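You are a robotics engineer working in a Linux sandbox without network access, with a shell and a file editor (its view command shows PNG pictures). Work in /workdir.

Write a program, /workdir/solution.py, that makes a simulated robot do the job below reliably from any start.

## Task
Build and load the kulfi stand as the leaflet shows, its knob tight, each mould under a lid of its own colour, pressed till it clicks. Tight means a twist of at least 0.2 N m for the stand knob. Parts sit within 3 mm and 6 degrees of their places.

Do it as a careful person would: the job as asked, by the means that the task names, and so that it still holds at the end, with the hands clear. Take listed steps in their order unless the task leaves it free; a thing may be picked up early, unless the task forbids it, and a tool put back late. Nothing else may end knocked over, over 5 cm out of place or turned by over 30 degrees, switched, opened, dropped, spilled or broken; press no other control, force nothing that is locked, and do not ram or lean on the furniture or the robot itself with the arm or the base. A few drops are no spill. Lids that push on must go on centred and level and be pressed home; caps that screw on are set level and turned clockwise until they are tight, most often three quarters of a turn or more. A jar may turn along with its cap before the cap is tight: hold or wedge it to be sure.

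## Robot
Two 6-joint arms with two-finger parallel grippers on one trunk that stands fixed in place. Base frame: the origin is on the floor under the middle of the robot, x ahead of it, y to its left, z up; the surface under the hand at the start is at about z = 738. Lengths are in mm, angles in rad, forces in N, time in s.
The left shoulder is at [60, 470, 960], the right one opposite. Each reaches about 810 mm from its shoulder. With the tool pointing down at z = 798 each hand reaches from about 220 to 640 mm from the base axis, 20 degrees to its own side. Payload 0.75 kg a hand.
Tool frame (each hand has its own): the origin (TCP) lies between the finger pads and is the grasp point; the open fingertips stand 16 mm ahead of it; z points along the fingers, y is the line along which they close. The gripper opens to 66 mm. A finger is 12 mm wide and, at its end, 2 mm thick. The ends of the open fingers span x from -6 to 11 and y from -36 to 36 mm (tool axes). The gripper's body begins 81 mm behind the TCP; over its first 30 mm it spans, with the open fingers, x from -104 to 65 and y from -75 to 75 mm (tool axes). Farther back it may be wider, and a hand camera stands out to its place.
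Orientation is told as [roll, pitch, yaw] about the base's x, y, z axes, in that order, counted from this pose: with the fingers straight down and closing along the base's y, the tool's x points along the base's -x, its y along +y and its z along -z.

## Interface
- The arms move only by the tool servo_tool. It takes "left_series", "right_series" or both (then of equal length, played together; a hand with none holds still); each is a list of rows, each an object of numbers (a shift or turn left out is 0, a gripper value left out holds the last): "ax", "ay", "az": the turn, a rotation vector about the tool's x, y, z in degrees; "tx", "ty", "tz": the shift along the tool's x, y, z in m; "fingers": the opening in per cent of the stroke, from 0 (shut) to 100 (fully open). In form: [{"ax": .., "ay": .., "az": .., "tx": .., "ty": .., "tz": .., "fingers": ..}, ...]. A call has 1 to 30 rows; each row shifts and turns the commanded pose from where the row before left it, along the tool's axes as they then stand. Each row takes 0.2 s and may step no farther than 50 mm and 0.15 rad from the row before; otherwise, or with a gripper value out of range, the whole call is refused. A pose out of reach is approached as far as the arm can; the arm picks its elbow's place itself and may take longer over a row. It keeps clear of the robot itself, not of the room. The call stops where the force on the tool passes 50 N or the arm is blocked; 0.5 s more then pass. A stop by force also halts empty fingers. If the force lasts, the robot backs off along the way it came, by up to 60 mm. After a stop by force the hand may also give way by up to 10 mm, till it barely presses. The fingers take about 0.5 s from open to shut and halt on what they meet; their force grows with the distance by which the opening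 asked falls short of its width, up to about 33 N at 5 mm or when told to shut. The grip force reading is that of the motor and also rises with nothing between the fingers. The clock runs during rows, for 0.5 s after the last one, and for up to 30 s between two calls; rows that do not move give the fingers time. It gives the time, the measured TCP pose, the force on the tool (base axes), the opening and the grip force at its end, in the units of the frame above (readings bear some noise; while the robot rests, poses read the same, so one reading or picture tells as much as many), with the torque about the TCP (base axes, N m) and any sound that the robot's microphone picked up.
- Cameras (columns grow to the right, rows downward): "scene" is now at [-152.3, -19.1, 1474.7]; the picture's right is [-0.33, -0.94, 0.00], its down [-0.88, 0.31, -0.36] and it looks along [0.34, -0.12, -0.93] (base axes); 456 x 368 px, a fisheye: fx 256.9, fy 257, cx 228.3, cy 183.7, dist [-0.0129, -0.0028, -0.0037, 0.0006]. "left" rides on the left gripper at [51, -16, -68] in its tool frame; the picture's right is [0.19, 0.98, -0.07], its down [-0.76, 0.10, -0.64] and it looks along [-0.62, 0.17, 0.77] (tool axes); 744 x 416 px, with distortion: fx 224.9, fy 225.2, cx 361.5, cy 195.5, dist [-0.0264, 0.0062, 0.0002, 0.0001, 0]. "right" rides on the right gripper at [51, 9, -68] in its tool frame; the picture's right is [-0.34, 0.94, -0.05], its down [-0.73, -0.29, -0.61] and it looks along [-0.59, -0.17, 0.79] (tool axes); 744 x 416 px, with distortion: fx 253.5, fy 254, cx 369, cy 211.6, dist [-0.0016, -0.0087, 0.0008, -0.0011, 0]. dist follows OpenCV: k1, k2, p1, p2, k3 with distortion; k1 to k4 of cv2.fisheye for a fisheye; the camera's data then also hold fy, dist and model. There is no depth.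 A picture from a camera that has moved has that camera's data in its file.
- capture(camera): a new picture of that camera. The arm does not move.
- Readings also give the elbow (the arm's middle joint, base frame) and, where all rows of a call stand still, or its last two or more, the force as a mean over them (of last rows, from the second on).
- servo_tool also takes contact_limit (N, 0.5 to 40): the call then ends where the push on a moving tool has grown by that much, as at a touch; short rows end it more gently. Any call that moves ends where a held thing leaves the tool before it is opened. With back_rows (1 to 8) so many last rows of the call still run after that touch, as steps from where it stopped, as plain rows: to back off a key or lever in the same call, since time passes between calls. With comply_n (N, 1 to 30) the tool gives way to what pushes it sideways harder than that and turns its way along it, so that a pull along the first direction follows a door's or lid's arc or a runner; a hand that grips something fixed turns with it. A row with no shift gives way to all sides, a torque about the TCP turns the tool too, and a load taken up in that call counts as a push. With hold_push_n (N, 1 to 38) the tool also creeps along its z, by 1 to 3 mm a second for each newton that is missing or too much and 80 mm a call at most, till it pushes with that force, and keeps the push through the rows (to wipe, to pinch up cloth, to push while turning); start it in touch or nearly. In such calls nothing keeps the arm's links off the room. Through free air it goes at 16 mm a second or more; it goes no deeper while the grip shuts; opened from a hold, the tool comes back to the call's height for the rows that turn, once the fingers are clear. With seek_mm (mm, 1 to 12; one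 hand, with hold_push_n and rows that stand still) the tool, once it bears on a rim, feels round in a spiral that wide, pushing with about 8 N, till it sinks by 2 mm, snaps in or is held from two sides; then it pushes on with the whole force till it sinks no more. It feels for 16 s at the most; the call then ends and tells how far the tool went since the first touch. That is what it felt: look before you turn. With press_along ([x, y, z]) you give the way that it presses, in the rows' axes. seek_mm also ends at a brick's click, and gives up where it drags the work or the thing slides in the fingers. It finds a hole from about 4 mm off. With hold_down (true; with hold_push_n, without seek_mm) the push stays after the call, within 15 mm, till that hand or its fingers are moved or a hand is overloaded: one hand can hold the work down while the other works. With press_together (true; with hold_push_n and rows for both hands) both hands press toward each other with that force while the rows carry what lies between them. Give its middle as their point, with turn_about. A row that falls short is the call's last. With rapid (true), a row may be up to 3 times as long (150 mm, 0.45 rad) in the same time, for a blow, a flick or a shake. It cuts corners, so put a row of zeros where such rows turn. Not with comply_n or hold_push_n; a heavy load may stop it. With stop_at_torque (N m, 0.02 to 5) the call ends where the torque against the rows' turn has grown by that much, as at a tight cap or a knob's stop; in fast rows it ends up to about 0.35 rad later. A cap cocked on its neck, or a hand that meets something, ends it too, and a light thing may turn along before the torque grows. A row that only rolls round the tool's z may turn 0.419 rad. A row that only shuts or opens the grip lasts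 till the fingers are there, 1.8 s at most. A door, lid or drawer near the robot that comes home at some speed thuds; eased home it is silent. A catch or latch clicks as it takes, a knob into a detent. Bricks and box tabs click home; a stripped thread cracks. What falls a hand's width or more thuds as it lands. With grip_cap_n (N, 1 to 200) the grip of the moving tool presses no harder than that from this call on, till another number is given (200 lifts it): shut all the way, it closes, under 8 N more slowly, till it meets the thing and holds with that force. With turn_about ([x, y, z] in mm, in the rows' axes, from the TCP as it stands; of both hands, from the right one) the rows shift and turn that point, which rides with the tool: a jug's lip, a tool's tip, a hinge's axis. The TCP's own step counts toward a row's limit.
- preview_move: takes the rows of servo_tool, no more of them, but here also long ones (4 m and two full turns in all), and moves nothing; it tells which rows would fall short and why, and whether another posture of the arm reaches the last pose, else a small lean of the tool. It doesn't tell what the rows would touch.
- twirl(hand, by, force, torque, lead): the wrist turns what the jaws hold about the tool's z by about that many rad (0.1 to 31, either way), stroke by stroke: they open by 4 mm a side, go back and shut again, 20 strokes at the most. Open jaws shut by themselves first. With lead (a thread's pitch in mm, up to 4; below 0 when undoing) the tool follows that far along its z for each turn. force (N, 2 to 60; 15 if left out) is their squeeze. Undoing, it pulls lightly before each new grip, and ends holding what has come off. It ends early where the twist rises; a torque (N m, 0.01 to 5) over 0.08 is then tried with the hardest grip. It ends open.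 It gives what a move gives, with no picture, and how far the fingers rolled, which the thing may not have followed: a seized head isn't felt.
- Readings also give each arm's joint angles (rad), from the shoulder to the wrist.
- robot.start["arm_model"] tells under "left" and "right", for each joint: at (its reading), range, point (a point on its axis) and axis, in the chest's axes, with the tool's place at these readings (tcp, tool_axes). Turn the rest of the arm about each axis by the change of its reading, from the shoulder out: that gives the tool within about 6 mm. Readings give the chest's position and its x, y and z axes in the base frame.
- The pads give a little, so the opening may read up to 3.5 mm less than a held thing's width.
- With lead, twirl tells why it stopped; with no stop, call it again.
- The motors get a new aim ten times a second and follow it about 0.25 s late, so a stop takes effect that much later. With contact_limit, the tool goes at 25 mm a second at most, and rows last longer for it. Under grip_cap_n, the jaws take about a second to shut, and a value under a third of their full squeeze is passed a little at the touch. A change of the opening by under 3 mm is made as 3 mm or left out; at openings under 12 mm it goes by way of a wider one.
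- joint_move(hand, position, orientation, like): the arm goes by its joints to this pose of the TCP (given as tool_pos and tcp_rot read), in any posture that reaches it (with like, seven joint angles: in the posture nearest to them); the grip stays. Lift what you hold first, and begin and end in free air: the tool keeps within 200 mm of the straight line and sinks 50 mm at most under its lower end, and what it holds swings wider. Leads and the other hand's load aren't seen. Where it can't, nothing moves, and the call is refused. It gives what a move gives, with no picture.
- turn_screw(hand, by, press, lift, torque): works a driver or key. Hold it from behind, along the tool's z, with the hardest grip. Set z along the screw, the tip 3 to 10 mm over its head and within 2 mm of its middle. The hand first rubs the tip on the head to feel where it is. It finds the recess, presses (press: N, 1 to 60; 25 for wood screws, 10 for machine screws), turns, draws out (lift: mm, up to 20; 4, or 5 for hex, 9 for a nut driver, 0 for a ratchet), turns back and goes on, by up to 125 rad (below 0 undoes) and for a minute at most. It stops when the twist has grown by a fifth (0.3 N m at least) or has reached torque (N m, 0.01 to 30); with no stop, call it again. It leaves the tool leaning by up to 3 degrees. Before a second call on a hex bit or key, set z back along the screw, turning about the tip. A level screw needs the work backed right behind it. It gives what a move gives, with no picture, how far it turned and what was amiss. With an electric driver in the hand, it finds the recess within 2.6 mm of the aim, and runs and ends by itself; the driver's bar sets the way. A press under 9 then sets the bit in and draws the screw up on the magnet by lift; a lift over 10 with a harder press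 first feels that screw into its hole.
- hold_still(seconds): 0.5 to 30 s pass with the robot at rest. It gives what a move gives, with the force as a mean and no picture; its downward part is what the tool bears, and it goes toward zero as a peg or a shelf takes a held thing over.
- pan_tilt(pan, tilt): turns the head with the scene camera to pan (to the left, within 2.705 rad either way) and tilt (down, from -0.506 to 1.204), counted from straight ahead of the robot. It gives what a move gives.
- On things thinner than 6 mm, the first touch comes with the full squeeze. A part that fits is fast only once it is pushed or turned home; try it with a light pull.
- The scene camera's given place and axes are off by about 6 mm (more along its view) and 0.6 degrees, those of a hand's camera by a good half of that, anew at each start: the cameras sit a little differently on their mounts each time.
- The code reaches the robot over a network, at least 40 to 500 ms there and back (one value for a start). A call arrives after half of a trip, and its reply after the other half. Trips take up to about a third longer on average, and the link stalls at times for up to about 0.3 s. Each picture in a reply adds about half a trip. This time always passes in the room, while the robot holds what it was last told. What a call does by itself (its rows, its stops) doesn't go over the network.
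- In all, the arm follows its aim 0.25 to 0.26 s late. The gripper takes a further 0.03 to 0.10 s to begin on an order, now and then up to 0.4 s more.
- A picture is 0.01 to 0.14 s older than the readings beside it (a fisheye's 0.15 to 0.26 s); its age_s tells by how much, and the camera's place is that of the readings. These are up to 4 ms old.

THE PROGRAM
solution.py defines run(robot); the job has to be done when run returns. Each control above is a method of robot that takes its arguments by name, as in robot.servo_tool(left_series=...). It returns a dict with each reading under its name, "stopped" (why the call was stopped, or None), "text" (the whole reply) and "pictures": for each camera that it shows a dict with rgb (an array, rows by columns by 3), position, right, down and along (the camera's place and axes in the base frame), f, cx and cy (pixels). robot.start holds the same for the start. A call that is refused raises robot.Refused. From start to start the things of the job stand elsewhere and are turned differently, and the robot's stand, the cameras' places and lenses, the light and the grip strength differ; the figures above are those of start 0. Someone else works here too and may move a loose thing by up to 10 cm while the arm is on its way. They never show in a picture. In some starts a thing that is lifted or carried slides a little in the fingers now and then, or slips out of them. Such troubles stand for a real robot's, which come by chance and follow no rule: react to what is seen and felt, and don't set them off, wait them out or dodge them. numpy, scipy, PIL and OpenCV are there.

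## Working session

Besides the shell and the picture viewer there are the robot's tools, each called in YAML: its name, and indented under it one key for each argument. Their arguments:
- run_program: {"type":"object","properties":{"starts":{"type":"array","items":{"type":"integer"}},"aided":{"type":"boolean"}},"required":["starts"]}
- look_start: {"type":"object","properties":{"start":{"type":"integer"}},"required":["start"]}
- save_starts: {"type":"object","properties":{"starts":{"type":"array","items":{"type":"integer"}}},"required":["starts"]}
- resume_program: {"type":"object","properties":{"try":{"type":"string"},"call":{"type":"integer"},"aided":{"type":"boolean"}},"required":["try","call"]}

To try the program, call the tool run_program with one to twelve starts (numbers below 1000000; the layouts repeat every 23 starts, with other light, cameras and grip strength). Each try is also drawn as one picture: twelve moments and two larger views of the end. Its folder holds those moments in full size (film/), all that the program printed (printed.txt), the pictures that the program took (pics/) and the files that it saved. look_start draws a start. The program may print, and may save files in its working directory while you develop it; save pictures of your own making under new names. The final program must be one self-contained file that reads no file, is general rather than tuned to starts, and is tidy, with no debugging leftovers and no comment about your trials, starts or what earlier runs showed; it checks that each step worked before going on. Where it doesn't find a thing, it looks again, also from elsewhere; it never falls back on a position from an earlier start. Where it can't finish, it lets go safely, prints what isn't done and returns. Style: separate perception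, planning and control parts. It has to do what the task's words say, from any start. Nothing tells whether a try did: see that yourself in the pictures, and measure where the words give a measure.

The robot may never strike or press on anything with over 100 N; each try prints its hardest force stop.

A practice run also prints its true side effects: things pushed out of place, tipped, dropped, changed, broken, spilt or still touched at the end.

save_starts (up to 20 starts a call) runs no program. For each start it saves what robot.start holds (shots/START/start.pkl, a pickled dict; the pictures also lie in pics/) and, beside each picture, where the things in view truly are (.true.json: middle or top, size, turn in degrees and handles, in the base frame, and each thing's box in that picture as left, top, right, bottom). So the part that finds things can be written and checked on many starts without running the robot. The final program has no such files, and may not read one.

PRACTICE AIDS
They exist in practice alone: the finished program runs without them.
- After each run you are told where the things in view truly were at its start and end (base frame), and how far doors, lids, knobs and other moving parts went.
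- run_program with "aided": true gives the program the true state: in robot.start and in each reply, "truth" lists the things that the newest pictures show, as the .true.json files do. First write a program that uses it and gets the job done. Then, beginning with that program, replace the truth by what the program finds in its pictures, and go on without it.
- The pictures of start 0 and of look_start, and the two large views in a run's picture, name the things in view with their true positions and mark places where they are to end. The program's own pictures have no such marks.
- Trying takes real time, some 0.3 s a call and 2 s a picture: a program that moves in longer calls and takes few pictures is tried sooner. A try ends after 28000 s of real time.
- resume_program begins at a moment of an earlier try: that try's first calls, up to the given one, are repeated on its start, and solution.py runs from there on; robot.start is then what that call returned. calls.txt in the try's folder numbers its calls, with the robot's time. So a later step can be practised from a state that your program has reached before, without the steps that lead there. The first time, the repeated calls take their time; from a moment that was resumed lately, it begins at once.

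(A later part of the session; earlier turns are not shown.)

View /workdir/v/a.png

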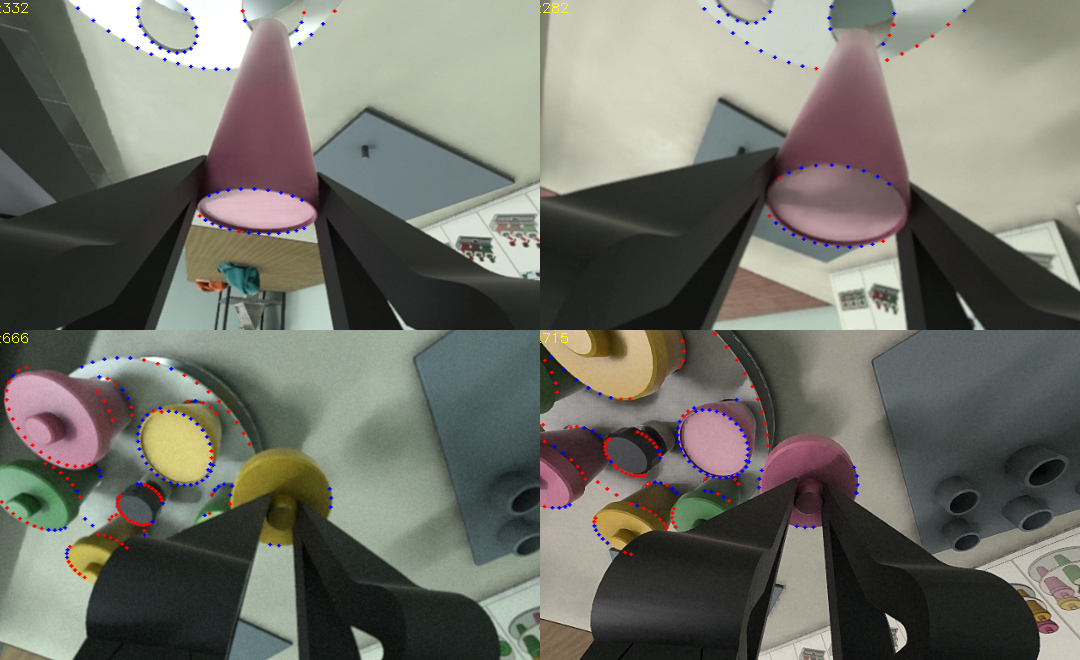

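```bash
cd /workdir && wc -l src/*.py && cat src/a_*.py src/b_*.py
```

```text
  167 src/a_geometry.py
  250 src/b_vision.py
  172 src/c_parts.py
  199 src/d_survey.py
   36 src/e_leaflet.py
   34 src/f_tracking.py
  177 src/g_planning.py
  324 src/h_control.py
  142 src/i_bench.py
  192 src/j_job.py
 1693 total
"""Builds and loads the kulfi stand.

Lengths are in mm and angles in rad. Part measures are given for a disc of 162 mm and are
multiplied by the scale that is found at run time.
"""
import itertools
from collections import Counter, namedtuple
from contextlib import suppress
from functools import lru_cache

import cv2
import numpy as np
from scipy.spatial.transform import Rotation

# ----------------------------------------------------------------------------------------------
# Geometry and arm kinematics
# ----------------------------------------------------------------------------------------------

UP = np.array([0.0, 0.0, 1.0])
TOOL_DOWN = np.diag([-1.0, 1.0, -1.0])
DEG = np.pi / 180
HANDS = ("left", "right")


def turn(vector):
    """Rotation matrix of a rotation vector (or a stack of them)."""
    return Rotation.from_rotvec(vector).as_matrix()


def turn_vector(matrix):
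    return Rotation.from_matrix(matrix).as_rotvec()


def about(axis, angle):
    """Rotation matrices about the coordinate axis 0, 1 or 2, for any shape of angles."""
    cos, sin = np.cos(angle), np.sin(angle)
    i, j = (axis + 1) % 3, (axis + 2) % 3
    matrix = np.zeros(np.shape(angle) + (3, 3))
    matrix[..., axis, axis] = 1
    matrix[..., i, i] = matrix[..., j, j] = cos
    matrix[..., j, i], matrix[..., i, j] = sin, -sin
    return matrix


def heading(angle):
    """Level unit vectors for angles counted from the base's x axis."""
    return np.stack([np.cos(angle), np.sin(angle), np.zeros(np.shape(angle))], -1)


def bearing(vector):
    return np.arctan2(vector[1], vector[0])


def wrap(angle, period=2 * np.pi):
    return (angle + period / 2) % period - period / 2


def length(vector):
    return np.linalg.norm(vector, axis=-1)


def unit(vector):
    return vector / np.maximum(length(vector), 1e-9)[..., None]


def level(vector):
    return np.asarray(vector) * [1.0, 1.0, 0.0]


def swing(start, end):
    """The shortest rotation that takes one direction into another."""
    normal = np.cross(start, end)
    return turn(unit(normal) * np.arctan2(length(normal), np.dot(start, end)))


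class Pose(namedtuple("Pose", "p R")):
    """A place and the axes that go with it."""

    def __matmul__(self, other):
        return Pose(self.at(other.p), self.R @ other.R)

    def at(self, local):
        return self.p + np.asarray(local, float) @ self.R.T

    def local(self, point):
        return (np.asarray(point, float) - self.p) @ self.R

    def inverse(self):
        return Pose(-self.p @ self.R, self.R.T)

    def moved(self, shift):
        return Pose(self.p + shift, self.R)


def upright(point, yaw=0.0):
    return Pose(np.array(point, float), about(2, yaw))


def tool_axes(yaw, lean=0.0):
    """Fingers down with a level closing line, leaning so that their tips point toward yaw."""
    return about(2, yaw) @ about(1, -lean) @ TOOL_DOWN


class Kinematics:
    """A six-joint arm with a spherical wrist, measured off the robot's own arm model."""

    MOVING = [0, 1, 3, 4, 5, 6]
    LEAST_BEND = 0.33       # of the elbow and of the wrist

    def __init__(self, model, chest):
        points = np.array(model["point"]) + chest
        mirror = np.sign(model["axis"][0][2])
        self.signs = np.array([mirror, 1, 1, mirror, 1, mirror])
        self.limits = np.array(model["range"])[self.MOVING]
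        self.shoulder = points[1]
        angles = self.joints(model["at"])
        self.upper = (points[3] - points[1]) @ about(2, angles[0]) @ about(1, angles[1]) * [1, 0, 1]
        self.fore = length(points[5] - points[3])
        self.hand = length(np.array(model["tcp"]) + chest - points[5])

    def joints(self, reading):
        return np.array(reading)[self.MOVING] * self.signs

    def chain(self, q):
        """Tool pose, joint axes and points on them, for one set of angles or a stack of them."""
        waist = about(2, q[..., 0])
        upper = waist @ about(1, q[..., 1])
        fore = upper @ about(1, q[..., 2])
        rolled = fore @ about(2, q[..., 3])
        tool = rolled @ about(1, q[..., 4]) @ about(2, q[..., 5])
        elbow = self.shoulder + upper @ self.upper
        wrist = elbow + fore[..., 2] * self.fore
        shoulder = np.broadcast_to(self.shoulder, elbow.shape)
        axes = [waist[..., 2], waist[..., 1], waist[..., 1], fore[..., 2], rolled[..., 1], tool[..., 2]]
        points = [shoulder, shoulder, elbow, wrist, wrist, wrist]
        return Pose(wrist + tool[..., 2] * self.hand, tool), np.stack(axes, -2), np.stack(points, -2)

    def forward(self, q):
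        return self.chain(q)[0]

    def jacobian(self, q, point):
        """Shift of a point on the tool (three rows) and the tool's turn (three rows) by joint."""
        _, axes, points = self.chain(q)
        return np.concatenate([np.cross(axes, point[..., None, :] - points), axes], -1).swapaxes(-1, -2)

    def inverse(self, pose):
        """Elbow-up joint angles for a tool pose; out of reach, those of the stretched arm."""
        wrist = pose.p - pose.R[:, 2] * self.hand - self.shoulder
        upper = length(self.upper)
        span = min(length(wrist), (upper + self.fore) * np.cos(0.8 * self.LEAST_BEND / 2))
        slope = np.arctan2(length(wrist[:2]), wrist[2])
        rise = np.arccos(np.clip((upper**2 + span**2 - self.fore**2) / (2 * upper * span), -1, 1))
        fall = np.arccos(np.clip((self.fore**2 + span**2 - upper**2) / (2 * self.fore * span), -1, 1))
        waist = bearing(wrist)
        shoulder = slope - rise - np.arctan2(self.upper[0], self.upper[2])
        rest = (about(2, waist) @ about(1, slope + fall)).T @ pose.R
        return np.array([waist, shoulder, slope + fall - shoulder, np.arctan2(rest[1, 2], rest[0, 2]),
                         np.arccos(np.clip(rest[2, 2], -1, 1)), np.arctan2(rest[2, 1], -rest[2, 0])])

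    def margin(self, q):
        """The least angle that any joint has to spare; negative for the stretched arm."""
        low, high = (self.limits + [0.04, -0.04]).T
        low[2] = np.arctan2(self.upper[0], self.upper[2]) + self.LEAST_BEND
        low[3], high[3], low[4] = -2.2, 2.2, self.LEAST_BEND
        return min((q - low).min(), (high - q).min())


# ----------------------------------------------------------------------------------------------
# Perception: pictures, outlines of round parts and how to fit them
# ----------------------------------------------------------------------------------------------

COLOURS = ("yellow", "pink", "green")

# Mixes of red, green and blue that are high inside an outline and low outside of it. With "hue" after
# its name, a mix is taken relative to the brightness, so that it holds in the shade too.
CHANNELS = {
    "yellow": (0.45, 0.45, -0.9),
    "pink": (0.9, -1.35, 0.45),
    "green": (-1.1, 1.4, -0.3),
    "yellow fill": (0.2, 0.4, 1.0),
    "pink fill": (0.1, 0.8, 0.3),
    "green fill": (0.6, 0.3, 0.1),
    "light": (0.33, 0.34, 0.33),
    "dark": (-0.33, -0.34, -0.33),
}


def sample(image, pixels, outside=0.0):
    """Values of an image at pixels of any shape, interpolated."""
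    flat = pixels.reshape(-1, 2).astype(np.float32)
    count = len(flat)
    grid = np.pad(flat, ((0, -count % 256), (0, 0))).reshape(-1, 256, 2)
    values = cv2.remap(image, grid, None, cv2.INTER_LINEAR, borderValue=(outside,) * 4)
    return values.reshape((-1,) + image.shape[2:])[:count].reshape(pixels.shape[:-1] + image.shape[2:])


class View:
    """A picture with its lens, its pose and the mask of pixels that nothing known hides."""

    def __init__(self, picture):
        self.rgb = picture["rgb"].astype(np.float32)
        left, _, right = np.linalg.svd(np.column_stack([picture[k] for k in ("right", "down", "along")]))
        self.pose = Pose(np.array(picture["position"], float), left @ right)
        self.focal = np.array([picture["f"], picture.get("fy", picture["f"])])
        self.centre = np.array([picture["cx"], picture["cy"]]) - 0.5
        self.distortion = np.array(picture.get("dist", np.zeros(5)), float)
        self.fisheye = picture.get("model") == "fisheye"
        self.clear = np.pad(np.ones(np.subtract(self.rgb.shape[:2], 6), np.float32), 3)
        self.model = self.state = None      # what carries the camera, and how that stood
        self.masks = {}

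    def project(self, points):
        return self.pixels(self.pose.local(points))

    def pixels(self, local):
        """Pixels of points that are given in the camera's own frame."""
        x, y, z = np.moveaxis(local, -1, 0)
        if self.fisheye:
            radius = np.hypot(x, y) + 1e-9
            angle = np.arctan2(radius, z)
            gain = angle * np.polyval([*self.distortion[::-1], 1], angle**2) / radius
            return local[..., :2] * gain[..., None] * self.focal + self.centre
        x, y = x / np.maximum(z, 0.1), y / np.maximum(z, 0.1)
        k1, k2, p1, p2, k3 = self.distortion
        square = np.minimum(x * x + y * y, 1.3 * np.sum((self.centre / self.focal) ** 2))
        bound = square / (x * x + y * y + 1e-12)
        gain = 1 + square * (k1 + square * (k2 + square * k3)) + 2 * bound * (p1 * y + p2 * x)
        return np.stack([x * gain + p2 * square, y * gain + p1 * square], -1) * self.focal + self.centre

    def rays(self, pixels):
        lens = np.array([[self.focal[0], 0, self.centre[0]], [0, self.focal[1], self.centre[1]], [0, 0, 1]])
        undistort = cv2.fisheye.undistortPoints if self.fisheye else cv2.undistortPoints
        flat = undistort(np.array(pixels, float).reshape(-1, 1, 2), lens, self.distortion).reshape(-1, 2)
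        return unit(np.column_stack([flat, np.ones(len(flat))]) @ self.pose.R.T)

    def on_plane(self, pixels, height):
        rays = self.rays(pixels)
        return self.pose.p + rays * ((height - self.pose.p[2]) / np.minimum(rays[:, 2], -1e-3))[:, None]

    def pixel_size(self, point):
        return length(point - self.pose.p) / self.focal[0]

    def visible(self, pixels):
        return sample(self.clear, pixels) > 0.99

    def hull(self, points, grow=0):
        """Mask of the convex body with these corners, grown by some pixels."""
        outline = cv2.convexHull(np.clip(self.project(points), -5000, 5000).round().astype(np.int32))
        mask = cv2.fillConvexPoly(np.zeros(self.clear.shape, np.uint8), outline, 1)
        if grow:
            cv2.polylines(mask, [outline], True, 1, 2 * grow)
        return mask > 0

    @lru_cache(maxsize=36)
    def gradient(self, channel, blur):
        if channel in self.masks:
            image = self.masks[channel].astype(np.float32) * 20
        elif channel == "any":
            image = cv2.transform(self.rgb, np.float32([[0.33, 0.34, 0.33], [1.2, -1.2, 0], [0.5, 0.5, -1.0]]))
        else:
            image = cv2.transform(self.rgb, np.float32([CHANNELS[channel.removesuffix(" hue")]]))
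        if channel.endswith(" hue"):
            image *= 130 / (cv2.transform(self.rgb, np.float32([CHANNELS["light"]])) + 30)
        image = cv2.GaussianBlur(image, (0, 0), blur)
        return [np.atleast_3d(cv2.Sobel(image, cv2.CV_32F, 1 - k, k, scale=1 / 8)) for k in (0, 1)]

    def edge_strength(self, pixels, normals, channels, blur):
        """Fall per pixel along each point's outward normal; pixels is [point, trial, 2]."""
        strength = np.zeros(pixels.shape[:2], np.float32)
        for channel in set(channels):
            chosen = channels == channel
            slopes = self.gradient(channel, blur)
            fall = -sum(sample(slopes[k], pixels[chosen]) * normals[chosen, k, None, None] for k in (0, 1))
            strength[chosen] = length(fall) if channel == "any" else fall[..., 0]
        return strength


class Ring(namedtuple("Ring", "radius z channel side slope middle count", defaults=(0, 0.0, (0.0, 0.0), 32))):
    """A circle round a part's axis. Seen from above, side 1 keeps its near arc and -1 its far arc."""

    def trace(self, eye):
        outward = heading((np.arange(self.count) + 0.5) * 2 * np.pi / self.count)
        points = outward * self.radius + [*self.middle, self.z]
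        facing = np.sum((outward - self.slope * UP) * (eye - points), axis=1)
        keep = facing * self.side * (eye[2] - self.z) >= 0
        return points[keep], np.cross(UP, outward[keep]), outward[keep]


class Flank(namedtuple("Flank", "low_radius low high_radius high channel count", defaults=(5,))):
    """The two straight sides that a cone or cylinder shows to the eye."""

    def trace(self, eye):
        slope = (self.high_radius - self.low_radius) / (self.high - self.low)
        ratio = (self.low_radius + slope * (eye[2] - self.low)) / max(length(eye[:2]), 1e-6)
        count = self.count if abs(ratio) < 0.9 else 0
        sides = bearing(eye) + np.arccos(np.clip(ratio, -1, 1)) * np.repeat([-1, 1], count)
        rise = np.tile((np.arange(count) + 0.5) / self.count * (self.high - self.low), 2)[:, None]
        outward = heading(sides)
        return outward * (self.low_radius + slope * rise) + UP * (self.low + rise), UP + slope * outward, outward


class Line(namedtuple("Line", "start end outward channel count", defaults=(8,))):
    """A straight edge."""

    def trace(self, eye):
        along = np.subtract(self.end, self.start)
        points = self.start + along * ((np.arange(self.count) + 0.5) / self.count)[:, None]
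        return points, np.tile(unit(along), (self.count, 1)), np.tile(self.outward, (self.count, 1))


Outline = namedtuple("Outline", "points normals channels exposed")
Match = namedtuple("Match", "score pose")
Fit = namedtuple("Fit", "pose support seen")
SIZE_DOUBT = 0.004


def outline(view, shape, pose, scale, cover=()):
    """A shape's edge points in its own frame, their outward normals in the picture, and which of
    them are not hidden by the parts in cover."""
    traces = [edge.trace(pose.local(view.pose.p) / scale) for edge in shape]
    points, along, outward = (np.concatenate(column) for column in zip(*traces))
    points = points * scale
    pixels = view.project(pose.at(points))
    normals = unit(view.project(pose.at(points + 0.1 * along)) - pixels)[:, ::-1] * [1, -1]
    normals *= np.sign(np.sum(normals * (view.project(pose.at(points + 0.1 * outward)) - pixels), 1))[:, None]
    exposed = np.ones(len(points), bool)
    for part in cover:
        exposed &= ~part.hides(pose.at(points), view.pose.p)
    return Outline(points, normals, np.repeat([edge.channel for edge in shape], [len(t[0]) for t in traces]), exposed)


def match_scores(view, shape, pose, scale, shifts, blur=1.4, hidden=0.3, cover=()):
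    """How well the outline lies on edges (up to 1) for each shift of the pose."""
    model = outline(view, shape, pose, scale, cover)
    pixels = view.project(pose.at(model.points)[:, None] + shifts)
    strength = np.tanh(view.edge_strength(pixels, model.normals, model.channels, blur) * blur / 7)
    return np.where(view.visible(pixels) & model.exposed[:, None], strength, hidden).mean(axis=0)


def level_grid(radius, step):
    ticks = step * np.arange(-int(radius / step), int(radius / step) + 1)
    grid = np.stack(np.meshgrid(ticks, ticks, 0.0), -1).reshape(-1, 3)
    return grid[length(grid) <= radius]


def search(views, shape, axes, scale, places, count=1, **matching):
    """The places, among the given ones, where a shape matches some pictures best."""
    scores = np.zeros(len(places))
    for view in views:
        cells = np.round(level(places - places.mean(axis=0)) / (0.2 * length(places.mean(axis=0) - view.pose.p)))
        cells = cells @ [1, 1000, 0]
        for inside in cells == np.unique(cells)[:, None]:
            middle = places[inside].mean(axis=0)
            scores[inside] += match_scores(view, shape, Pose(middle, axes), scale, places[inside] - middle, **matching)
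    found = []
    for _ in range(count):
        best = scores.argmax()
        found.append(Match(scores[best] / len(views), Pose(places[best], axes)))
        scores[length(places - places[best]) < 30] = -1
    return found


def best_first(matches):
    return sorted(matches, key=lambda match: -match.score)


def nearest_edges(view, model, pixels, reach, floor):
    """For each outline point, the offset along its normal to the best edge, and whether it has one."""
    offsets = np.arange(-reach - 0.5, reach + 0.6, 0.5)
    trials = pixels[:, None] + model.normals[:, None] * offsets[:, None]
    strength = view.edge_strength(trials, model.normals, model.channels, 0.7) * view.visible(trials)
    before, middle, after = strength[:, :-2], strength[:, 1:-1], strength[:, 2:]
    peaks = (middle > before) & (middle >= after) & (middle > floor) & (before * after != 0)
    best = np.argmax(peaks * middle / (1 + (offsets[1:-1] / reach) ** 2), axis=1)
    before, middle, after, found = (a[np.arange(len(best)), best] for a in (before, middle, after, peaks))
    between = 0.25 * (after - before) / np.maximum(2 * middle - before - after, 1e-6)
    return np.where(found, offsets[best + 1] + between, 0.0), found & model.exposed


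def edge_slopes(view, points, normals, centre):
    """How far edge points move along their normals as their body shifts, turns or grows about a centre."""
    moved = view.project(points[:, None] + 0.01 * np.eye(3)) - view.project(points)[:, None]
    by_shift = np.einsum("nkc,nc->nk", moved, normals) / 0.01
    arms = points - centre
    return np.column_stack([by_shift, np.cross(arms, by_shift), np.sum(arms * by_shift, axis=1)])


def fit(views, shape, pose, scale, shift=(30, 30, 30), tilt=0.0, spin=0.0, pivot=0.0, floor=1.5,
        reaches=(4, 3, 2, 2), cover=()):
    """Moves a shape onto the edges in some pictures.

    shift, tilt and spin say how far it may be off; it turns about its axis' point at height pivot.
    support is the share of the visible outline that lies on edges, seen the share that is visible.
    """
    prior = np.diag(1 / np.square(np.maximum([*shift, tilt, tilt, spin, SIZE_DOUBT], 1e-6)))
    total = np.zeros(7)
    for reach in reaches:
        centre = pose.at(pivot * scale * UP)
        rows = []
        for view in views:
            model = outline(view, shape, pose, scale * (1 + total[6]), cover)
            points = pose.at(model.points - total[6] * pivot * scale * UP)
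            pixels = view.project(points)
            rows.append((edge_slopes(view, points, model.normals, centre), view.visible(pixels) & model.exposed,
                         *nearest_edges(view, model, pixels, reach, floor)))
        slopes, visible, offsets, found = (np.concatenate(column) for column in zip(*rows))
        errors = np.zeros(len(offsets))
        for spread in (reach, reach / 2, reach / 4, reach / 4):
            weighted = slopes.T * (found / (1 + (errors / spread) ** 2) / 0.5**2)
            step = np.linalg.solve(weighted @ slopes + prior, weighted @ offsets - prior @ total)
            errors = offsets - slopes @ step
        total += step
        rotation = turn(step[3:6])
        pose = Pose(centre + step[:3] + rotation @ (pose.p - centre), rotation @ pose.R)
    return Fit(pose, np.sum(found & visible & (abs(errors) < 0.9)) / max(visible.sum(), 1), visible.mean())
```

```bash
cd /workdir && cat src/c_*.py src/d_*.py
```

```text
# ----------------------------------------------------------------------------------------------
# Perception: the parts
# ----------------------------------------------------------------------------------------------

TABLE_TINT = (1.0, 0.97, 0.92)

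# Hue in degrees, how far it spreads, the least saturation, and the share of white in a mould's filling.
HUES = {"yellow": (44, 14, 0.32, 0.55), "pink": (338, 22, 0.14, 0.87), "green": (102, 32, 0.16, 0.62)}

HOLE_RING = 58.6
HOLE_PLACES = HOLE_RING * heading(np.arange(6) * np.pi / 3)


def cone(low_radius, low, high_radius, high, channel, count=32):
    """The silhouette of a cone or cylinder."""
    slope = (high_radius - low_radius) / (high - low)
    return [Ring(high_radius, high, channel, -1, slope, count=count),
            Ring(low_radius, low, channel, 1, slope, count=count),
            Flank(low_radius, low, high_radius, high, channel, 1 + int(count * (high - low) / high_radius / 9))]


# profile: (radius, height) from the foot up; body: the cone that shows from afar; focus: height of
# the edges that place it best; grip: (radius, height) where the pads take it; wobble: how far it may
# lean as it stands; size_doubt: how far its edges may belie its size; edges: what shows from near by,
# with "own" for the part's colour.
Kind = namedtuple("Kind", "name profile body focus grip wobble size_doubt edges")
BASE = Kind("base", [(81, 0), (81, 9), (3.7, 9), (3.7, 79.3)], (81, 0, 81, 7), 9, (3.7, 58), 0.001, 0.005,
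            [Ring(81, 8.8, "any", -1, count=96)])
TUBE = Kind("tube", [(10.3, 0), (10.3, 42.4)], (10.3, 0, 10.3, 42), 42, (10.3, 28), 0.005, 0.02,
            cone(10.3, 0, 10.3, 42.2, "any", 24) + [Ring(10.3, 42.2, "light", 1, count=24), Ring(4, 42.4, "dark", count=24)])
DISC = Kind("disc", [(81, 0), (81, 3.5), (11.3, 3.5), (11.3, 17)], None, 3.5, (11.3, 9), 0.002, 0.001,
            [Ring(81, 3.5, "light", count=64)]
            + [Ring(15.7, 3.5, "dark", middle=place[:2], count=20) for place in HOLE_PLACES])
KNOB = Kind("knob", [(8.3, 0), (8.3, 8), (13, 12.5), (13, 24.6)], (12, 6, 13, 24.5), 18, (12.8, 17.5), 0.005, 0.02,
            [Ring(12.6, 23.4, "dark", -1)] + cone(13, 12.1, 13.1, 22.2, "dark")[1:])
MOULD = Kind("mould", [(8.8, 0), (12.5, 30), (16, 60), (20, 91.7)], (12.5, 30, 19.5, 92), 91, (18.5, 80), 0.01, 0.02,
             [Ring(18.4, 91.3, "own fill", 1), Ring(20, 91.2, "own", -1, 0.12), Flank(13.4, 35, 20.3, 91, "own", 8)])
LID = Kind("lid", [(22.7, 0), (22.7, 11), (6.3, 11), (6.3, 20.3)], (22.7, 0, 22.7, 11), 5, (6.3, 15), 0.2, 0.02,
           cone(22.2, 0, 22.5, 10.2, "own hue"))


class Part:
    """One part of the kit and where it is believed to be; its origin is the middle of its foot."""

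    def __init__(self, kind, colour=None, scale=1.06, pose=None):
        self.kind, self.colour, self.scale, self.pose = kind, colour, scale, pose
        self.edges = [edge._replace(channel=edge.channel.replace("own", colour or "")) for edge in kind.edges]

    def __str__(self):
        return f"{self.colour or ''} {self.kind.name}".strip()

    @property
    def height(self):
        return self.kind.profile[-1][1] * self.scale

    @property
    def radius(self):
        return max(self.kind.profile)[0] * self.scale

    def at(self, height):
        """The point on the part's axis at a height of its profile."""
        return self.pose.at(height * self.scale * UP)

    def surface(self):
        """Points on the part's surface, in its own frame."""
        around = heading(np.arange(24) * np.pi / 12)
        return self.scale * np.concatenate([around * radius + UP * z for radius, z in self.kind.profile])

    def hides(self, points, eye):
        """Which of the points the part hides from an eye."""
        distances = np.arange(4, 160, 2.5)[:, None]
        along = self.pose.local(points[:, None] + unit(eye - points)[:, None] * distances) / self.scale
        radii, heights = np.transpose(self.kind.profile)
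        return (length(along[..., :2]) < np.interp(along[..., 2], heights, radii + 1.5, 0, 0)).any(axis=1)


class Stand:
    """The base with all that is mounted on it, seen and moved as one."""

    kind = DISC

    def __init__(self, base):
        self.parts, self.scale, self.radius = [base], base.scale, base.radius

    def __str__(self):
        return "stand"

    @property
    def pose(self):
        return self.parts[0].pose

    @pose.setter
    def pose(self, pose):
        before, after = (upright(end.p, bearing(end.R[:, 0])) for end in (self.pose, pose))
        for part in self.parts:
            part.pose = after @ before.inverse() @ part.pose

    @property
    def edges(self):
        rings = [(part, edge) for part in self.parts for edge in part.edges if isinstance(edge, Ring)]
        middles = [self.pose.local(part.pose.at(self.scale * np.array([*ring.middle, ring.z]))) / self.scale
                   for part, ring in rings]
        return [ring._replace(middle=middle[:2], z=middle[2]) for (_, ring), middle in zip(rings, middles)]


def table_places(height, step):
    """A grid over the part of the table on which things may stand."""
    return np.stack(np.meshgrid(np.arange(240, 730, step), np.arange(-470, 590, step), height), -1).reshape(-1, 3)


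def ramp(value, low, high):
    return np.clip((value - low) / (high - low), 0, 1)


def paints(balanced):
    """For each colour, how much each pixel of a white-balanced image looks like it."""
    hue, saturation, _ = np.moveaxis(cv2.cvtColor(balanced, cv2.COLOR_RGB2HSV), -1, 0)
    return {colour: ramp(abs(wrap(hue - middle, 360)), spread + 10, spread) * ramp(saturation / least, 0.7, 1.3)
            for colour, (middle, spread, least, _) in HUES.items()}


def bright_shade(shades):
    """The typical colour of the brighter half of some pixels."""
    shades = shades[shades.sum(axis=-1) > 0]
    return np.median(shades[shades.sum(axis=1) >= np.median(shades.sum(axis=1))], axis=0)


def paint_masks(view, table):
    """Adds to a view of the whole table, as channels, which pixels may belong to which part."""
    relative = view.rgb / bright_shade(sample(view.rgb, view.project(table_places(table, 10.0))))
    balanced = relative * np.float32(TABLE_TINT)
    for colour, paint in paints(balanced).items():
        view.masks[colour + " paint"] = paint
        view.masks[colour + " pale"] = paint * ramp(balanced.min(axis=2) / HUES[colour][3], 0.65, 1.0)
    _, saturation, value = np.moveaxis(cv2.cvtColor(balanced, cv2.COLOR_RGB2HSV), -1, 0)
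    view.masks["tube"] = 2 * value
    view.masks["base"] = ramp(length(relative - 1), 0.1, 0.45)
    view.masks["knob"] = ramp(value, 0.52, 0.36) * ramp(saturation, 0.5, 0.3)


def spot(view, part, table, count=1):
    """The likeliest places of a part in a view of the whole table."""
    places = table_places(table + 5, 4.0)
    if part.kind is DISC:
        return best_first(match for yaw in np.arange(5) * 12 * DEG
                          for match in search([view], part.edges, about(2, yaw), part.scale, places, blur=0.9))[:1]
    shape = cone(*part.kind.body, part.colour + " paint" if part.colour else part.kind.name, 24)
    if part.kind is MOULD:
        shape.append(Ring(18, 91, part.colour + " pale", count=40))
    return search([view], shape, np.eye(3), part.scale, places, count, blur=1.2, hidden=0.1)


def blank_out(view, part, grow=1):
    view.clear[view.hull(part.pose.at(part.surface()), grow)] = 0


def spot_kit(view, table):
    """All parts, roughly placed. Each one that is found is blanked out before the next is sought."""
    paint_masks(view, table)
    disc = Part(DISC)
    pose = spot(view, disc, table)[0].pose
    scale = max(np.arange(0.92, 1.2, 0.02), key=lambda scale: search(
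        [view], disc.edges, pose.R, scale, pose.p + level_grid(8, 2), blur=0.9)[0].score)
    parts = []
    for kind in (DISC, MOULD, LID, BASE, KNOB, TUBE):
        for colour in COLOURS if kind in (MOULD, LID) else [None]:
            for match in spot(view, Part(kind, colour, scale), table, 2 if colour else 1):
                parts.append(Part(kind, colour, scale, match.pose))
                blank_out(view, parts[-1])
    return parts


# ----------------------------------------------------------------------------------------------
# Perception: the survey, which places the parts and finds the errors of arms and cameras
# ----------------------------------------------------------------------------------------------

OPEN = 66.0

# Sections of a finger in the tool frame: z, the span in x, the span in y beyond the opening.
FINGER = [(16, (-2, 7), (0, 3)), (8, (-5, 10), (0, 6)), (0, (-8, 12), (1, 9)), (-16, (-13, 15), (3, 16)),
          (-36, (-20, 20), (5, 24)), (-58, (-22, 25), (5, 30))]


def finger_points(gap, side):
    return np.array([(x, side * (gap / 2 + y), z) for z, xs, ys in FINGER for x in xs for y in ys], float)


def finger_edges(gap):
    edges = []
    for side in (-1, 1):
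        for ends, outward in (([(-2.3, 0.2, 14), (-19.9, 4.95, -36)], (-1, -side, 0)),
                              ([(0, 0, 16.3), (5, 0, 16.3)], (0, -side, 1)),
                              ([(8.7, 3.2, 14), (14.9, 15.6, -16)], (1, 0, 0))):
            edges.append(Line(*np.add(ends, [0, gap / 2, 0]) * [1, side, 1], outward, "dark"))
    return edges


def read_pose(reading, hand):
    axes = Rotation.from_euler("xyz", reading[f"{hand}_tcp_rot"]).as_matrix() @ TOOL_DOWN
    return Pose(np.array(reading[f"{hand}_tool_pos"], float), axes)


class ArmModel(Kinematics):
    """Where an arm's tool and camera truly are when its joints read q."""

    # Likely size of its errors: joint offsets, shift of the shoulder, shift and turn of the camera.
    DOUBTS = np.repeat([0.012, 0.035, 7.0, 0.3, 0.006], 3)

    def __init__(self, start, hand):
        super().__init__(start["arm_model"][hand], np.array(start["chest position"]))
        self.given_mount = read_pose(start, hand).inverse() @ View(start["pictures"][hand]).pose
        self.mount_shift = np.zeros(3)
        self.errors = np.zeros(len(self.DOUBTS))

    def tool(self, q):
        return self.forward(q + self.errors[:6]).moved(self.errors[6:9])

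    def angles(self, pose):
        return self.inverse(pose.moved(-self.errors[6:9])) - self.errors[:6]

    def mount(self):
        return Pose(self.errors[9:12], turn(self.errors[12:])) @ self.given_mount.moved(self.mount_shift)

    def camera(self, q):
        return self.tool(q) @ self.mount()

    def view(self, picture, gap):
        """A picture of this hand's camera, in its true pose and with the fingers blanked out."""
        view = View(picture)
        view.model, view.state = self, self.inverse(view.pose @ self.given_mount.inverse())
        view.pose = self.mount()
        for side in (-1, 1):
            view.clear[view.hull(finger_points(gap, side), 2)] = 0
        view.pose = self.camera(view.state)
        return view

    def find_mount(self, pictures, read_poses):
        """Places the camera on the hand by where the open fingers show in its pictures."""
        views = [View(picture) for picture in pictures]
        mounts = [pose.inverse() @ view.pose for pose, view in zip(read_poses, views)]
        self.given_mount = Pose(np.median([mount.p for mount in mounts], axis=0),
                                Rotation.from_matrix([mount.R for mount in mounts]).mean().as_matrix())
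        for view in views:
            view.pose = self.given_mount
        edges, origin = finger_edges(OPEN), upright(np.zeros(3))
        shifts = np.concatenate([level_grid(15, 1.0) + z * UP for z in range(-16, 17, 2)])
        best = sum(match_scores(view, edges, origin, 1, shifts, blur=3) for view in views).argmax()
        self.mount_shift = -fit(views, edges, origin.moved(shifts[best]), 1, floor=4, reaches=(8, 5, 3, 2)).pose.p


class HeadModel:
    """Where the scene camera truly is."""

    DOUBTS = np.repeat([7.0, 0.01], 3)

    def __init__(self):
        self.errors = np.zeros(len(self.DOUBTS))

    def camera(self, given):
        return Pose(given.p + self.errors[:3], turn(self.errors[3:]) @ given.R)

    def view(self, picture):
        view = View(picture)
        view.model, view.state = self, view.pose
        view.pose = self.camera(view.state)
        return view


Sighting = namedtuple("Sighting", "view part points normals pixels")


def in_view(view, part, farthest=480.0):
    local = view.pose.local(part.at(part.kind.focus))
    return length(local) < farthest and local[2] > 0 and np.all(abs(view.pixels(local) / view.centre - 1) < 1.1)


def align(view, parts):
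    """Shifts and turns a view's pose till the parts in it match best as a group."""
    shifts = level_grid(75, 3.5)
    turned = [Pose(view.pose.p, about(2, yaw) @ view.pose.R) for yaw in np.array([-5, -2.5, 0, 2.5, 5]) * DEG]
    matches = []
    for view.pose in turned:
        scores = sum(match_scores(view, part.edges, part.pose, part.scale, shifts, blur=2.5, hidden=0.2)
                     * {"disc": 5, "base": 2}.get(part.kind.name, 1) for part in parts)
        matches.append(Match(scores.max(), view.pose.moved(-shifts[scores.argmax()])))
    view.pose = best_first(matches)[0].pose


def sight(view, parts, radius):
    """The edges of those parts that show clearly within a radius of where they should be."""
    for part in parts:
        step = view.pixel_size(part.pose.p)
        guess = search([view], part.edges, part.pose.R, part.scale, part.pose.p + level_grid(radius, step))[0].pose
        found = fit([view], part.edges, guess, part.scale, (8, 8, 8), 0.1 if part.kind is LID else 0.03,
                    0.1 * (part.kind is DISC), part.kind.focus, reaches=(3 + 4 / max(step, 1), 4, 3, 2))
        if found.support > 0.6 and found.seen > 0.5:
            model = outline(view, part.edges, found.pose, part.scale)
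            pixels = view.project(found.pose.at(model.points))
            offsets, good = nearest_edges(view, model, pixels, 1.5, 1.5)
            yield Sighting(view, part, model.points[good] / part.scale, model.normals[good],
                           (pixels + model.normals * offsets[:, None])[good])


def camera_slopes(view):
    """Shift and turn of a view's camera by each error of its model."""
    model, errors = view.model, view.model.errors
    columns = []
    for model.errors in errors + 1e-6 * np.eye(len(errors)):
        pose = model.camera(view.state)
        columns.append(np.concatenate([pose.p - view.pose.p, turn_vector(pose.R @ view.pose.R.T)]) / 1e-6)
    model.errors = errors
    return np.transpose(columns)


def adjust(sightings, models, parts, rounds=4):
    """Bundle adjustment of the models' errors, the parts' poses and their common scale."""
    sizes = [len(model.errors) for model in models] + [7] * len(parts)
    index = dict(zip(models + parts, np.split(np.arange(sum(sizes)), np.cumsum(sizes)[:-1])))
    heights = [index[part][2] for part in parts]
    together = (np.eye(len(parts)) - 1 / len(parts)) / 4.0**2
    for spread in np.geomspace(20, 0.7, rounds):
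        doubts = [model.DOUBTS for model in models] + [
            [30, 30, 30, *[part.kind.wobble] * 2, 0.1 if part.kind is DISC else 1e-6, part.kind.size_doubt]
            for part in parts]
        values = [model.errors for model in models] + [
            [0, 0, 0, *np.cross(UP, part.pose.R[:, 2]), 0] for part in parts]
        weights = 1 / np.concatenate(doubts + [[0.03]]) ** 2
        system, pull = np.diag(weights), -weights * np.concatenate(values + [[0]])
        system[np.ix_(heights, heights)] += together
        pull[heights] -= together @ [part.pose.p[2] for part in parts]
        for view, group in itertools.groupby(sightings, key=lambda sighting: sighting.view):
            view.pose = view.model.camera(view.state)
            by_errors = camera_slopes(view)
            for _, part, local, normals, pixels in group:
                points = part.pose.at(local * part.scale)
                offsets = np.sum((pixels - view.project(points)) * normals, axis=1)
                by_part = edge_slopes(view, points, normals, part.at(part.kind.focus))
                by_camera = -edge_slopes(view, points, normals, view.pose.p)[:, :6] @ by_errors
                slopes = np.hstack([by_camera, by_part, by_part[:, 6:]])
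                weighted = slopes.T / (1 + (offsets / spread) ** 2) / (2.0 if view.fisheye else 1.0) ** 2
                columns = np.concatenate([index[view.model], index[part], [-1]])
                system[np.ix_(columns, columns)] += weighted @ slopes
                pull[columns] += weighted @ offsets
        step = np.linalg.solve(system, pull)
        for model in models:
            model.errors = model.errors + step[index[model]]
        for part in parts:
            focus = part.at(part.kind.focus) + step[index[part][:3]]
            axes = turn(step[index[part][3:6]]) @ part.pose.R
            part.scale *= 1 + step[-1]
            part.pose = Pose(focus - axes[:, 2] * part.kind.focus * part.scale, axes)


def calibrate(scene, views, parts):
    """Refines parts and models from the survey's pictures; returns the sightings that it rests on."""
    models = list(dict.fromkeys(view.model for view in [scene] + views))
    overview = list(sight(scene, parts, 0))
    for rough in (True, False, False):
        sightings = list(overview)
        for view in views:
            view.pose = view.model.camera(view.state)
            shown = [part for part in parts if in_view(view, part)]
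            if rough and shown:
                align(view, shown)
            sightings += sight(view, shown, 12 if rough else 6)
            if rough:
                adjust(sightings, models, parts)
        adjust(sightings, models, parts)
    return sightings
```

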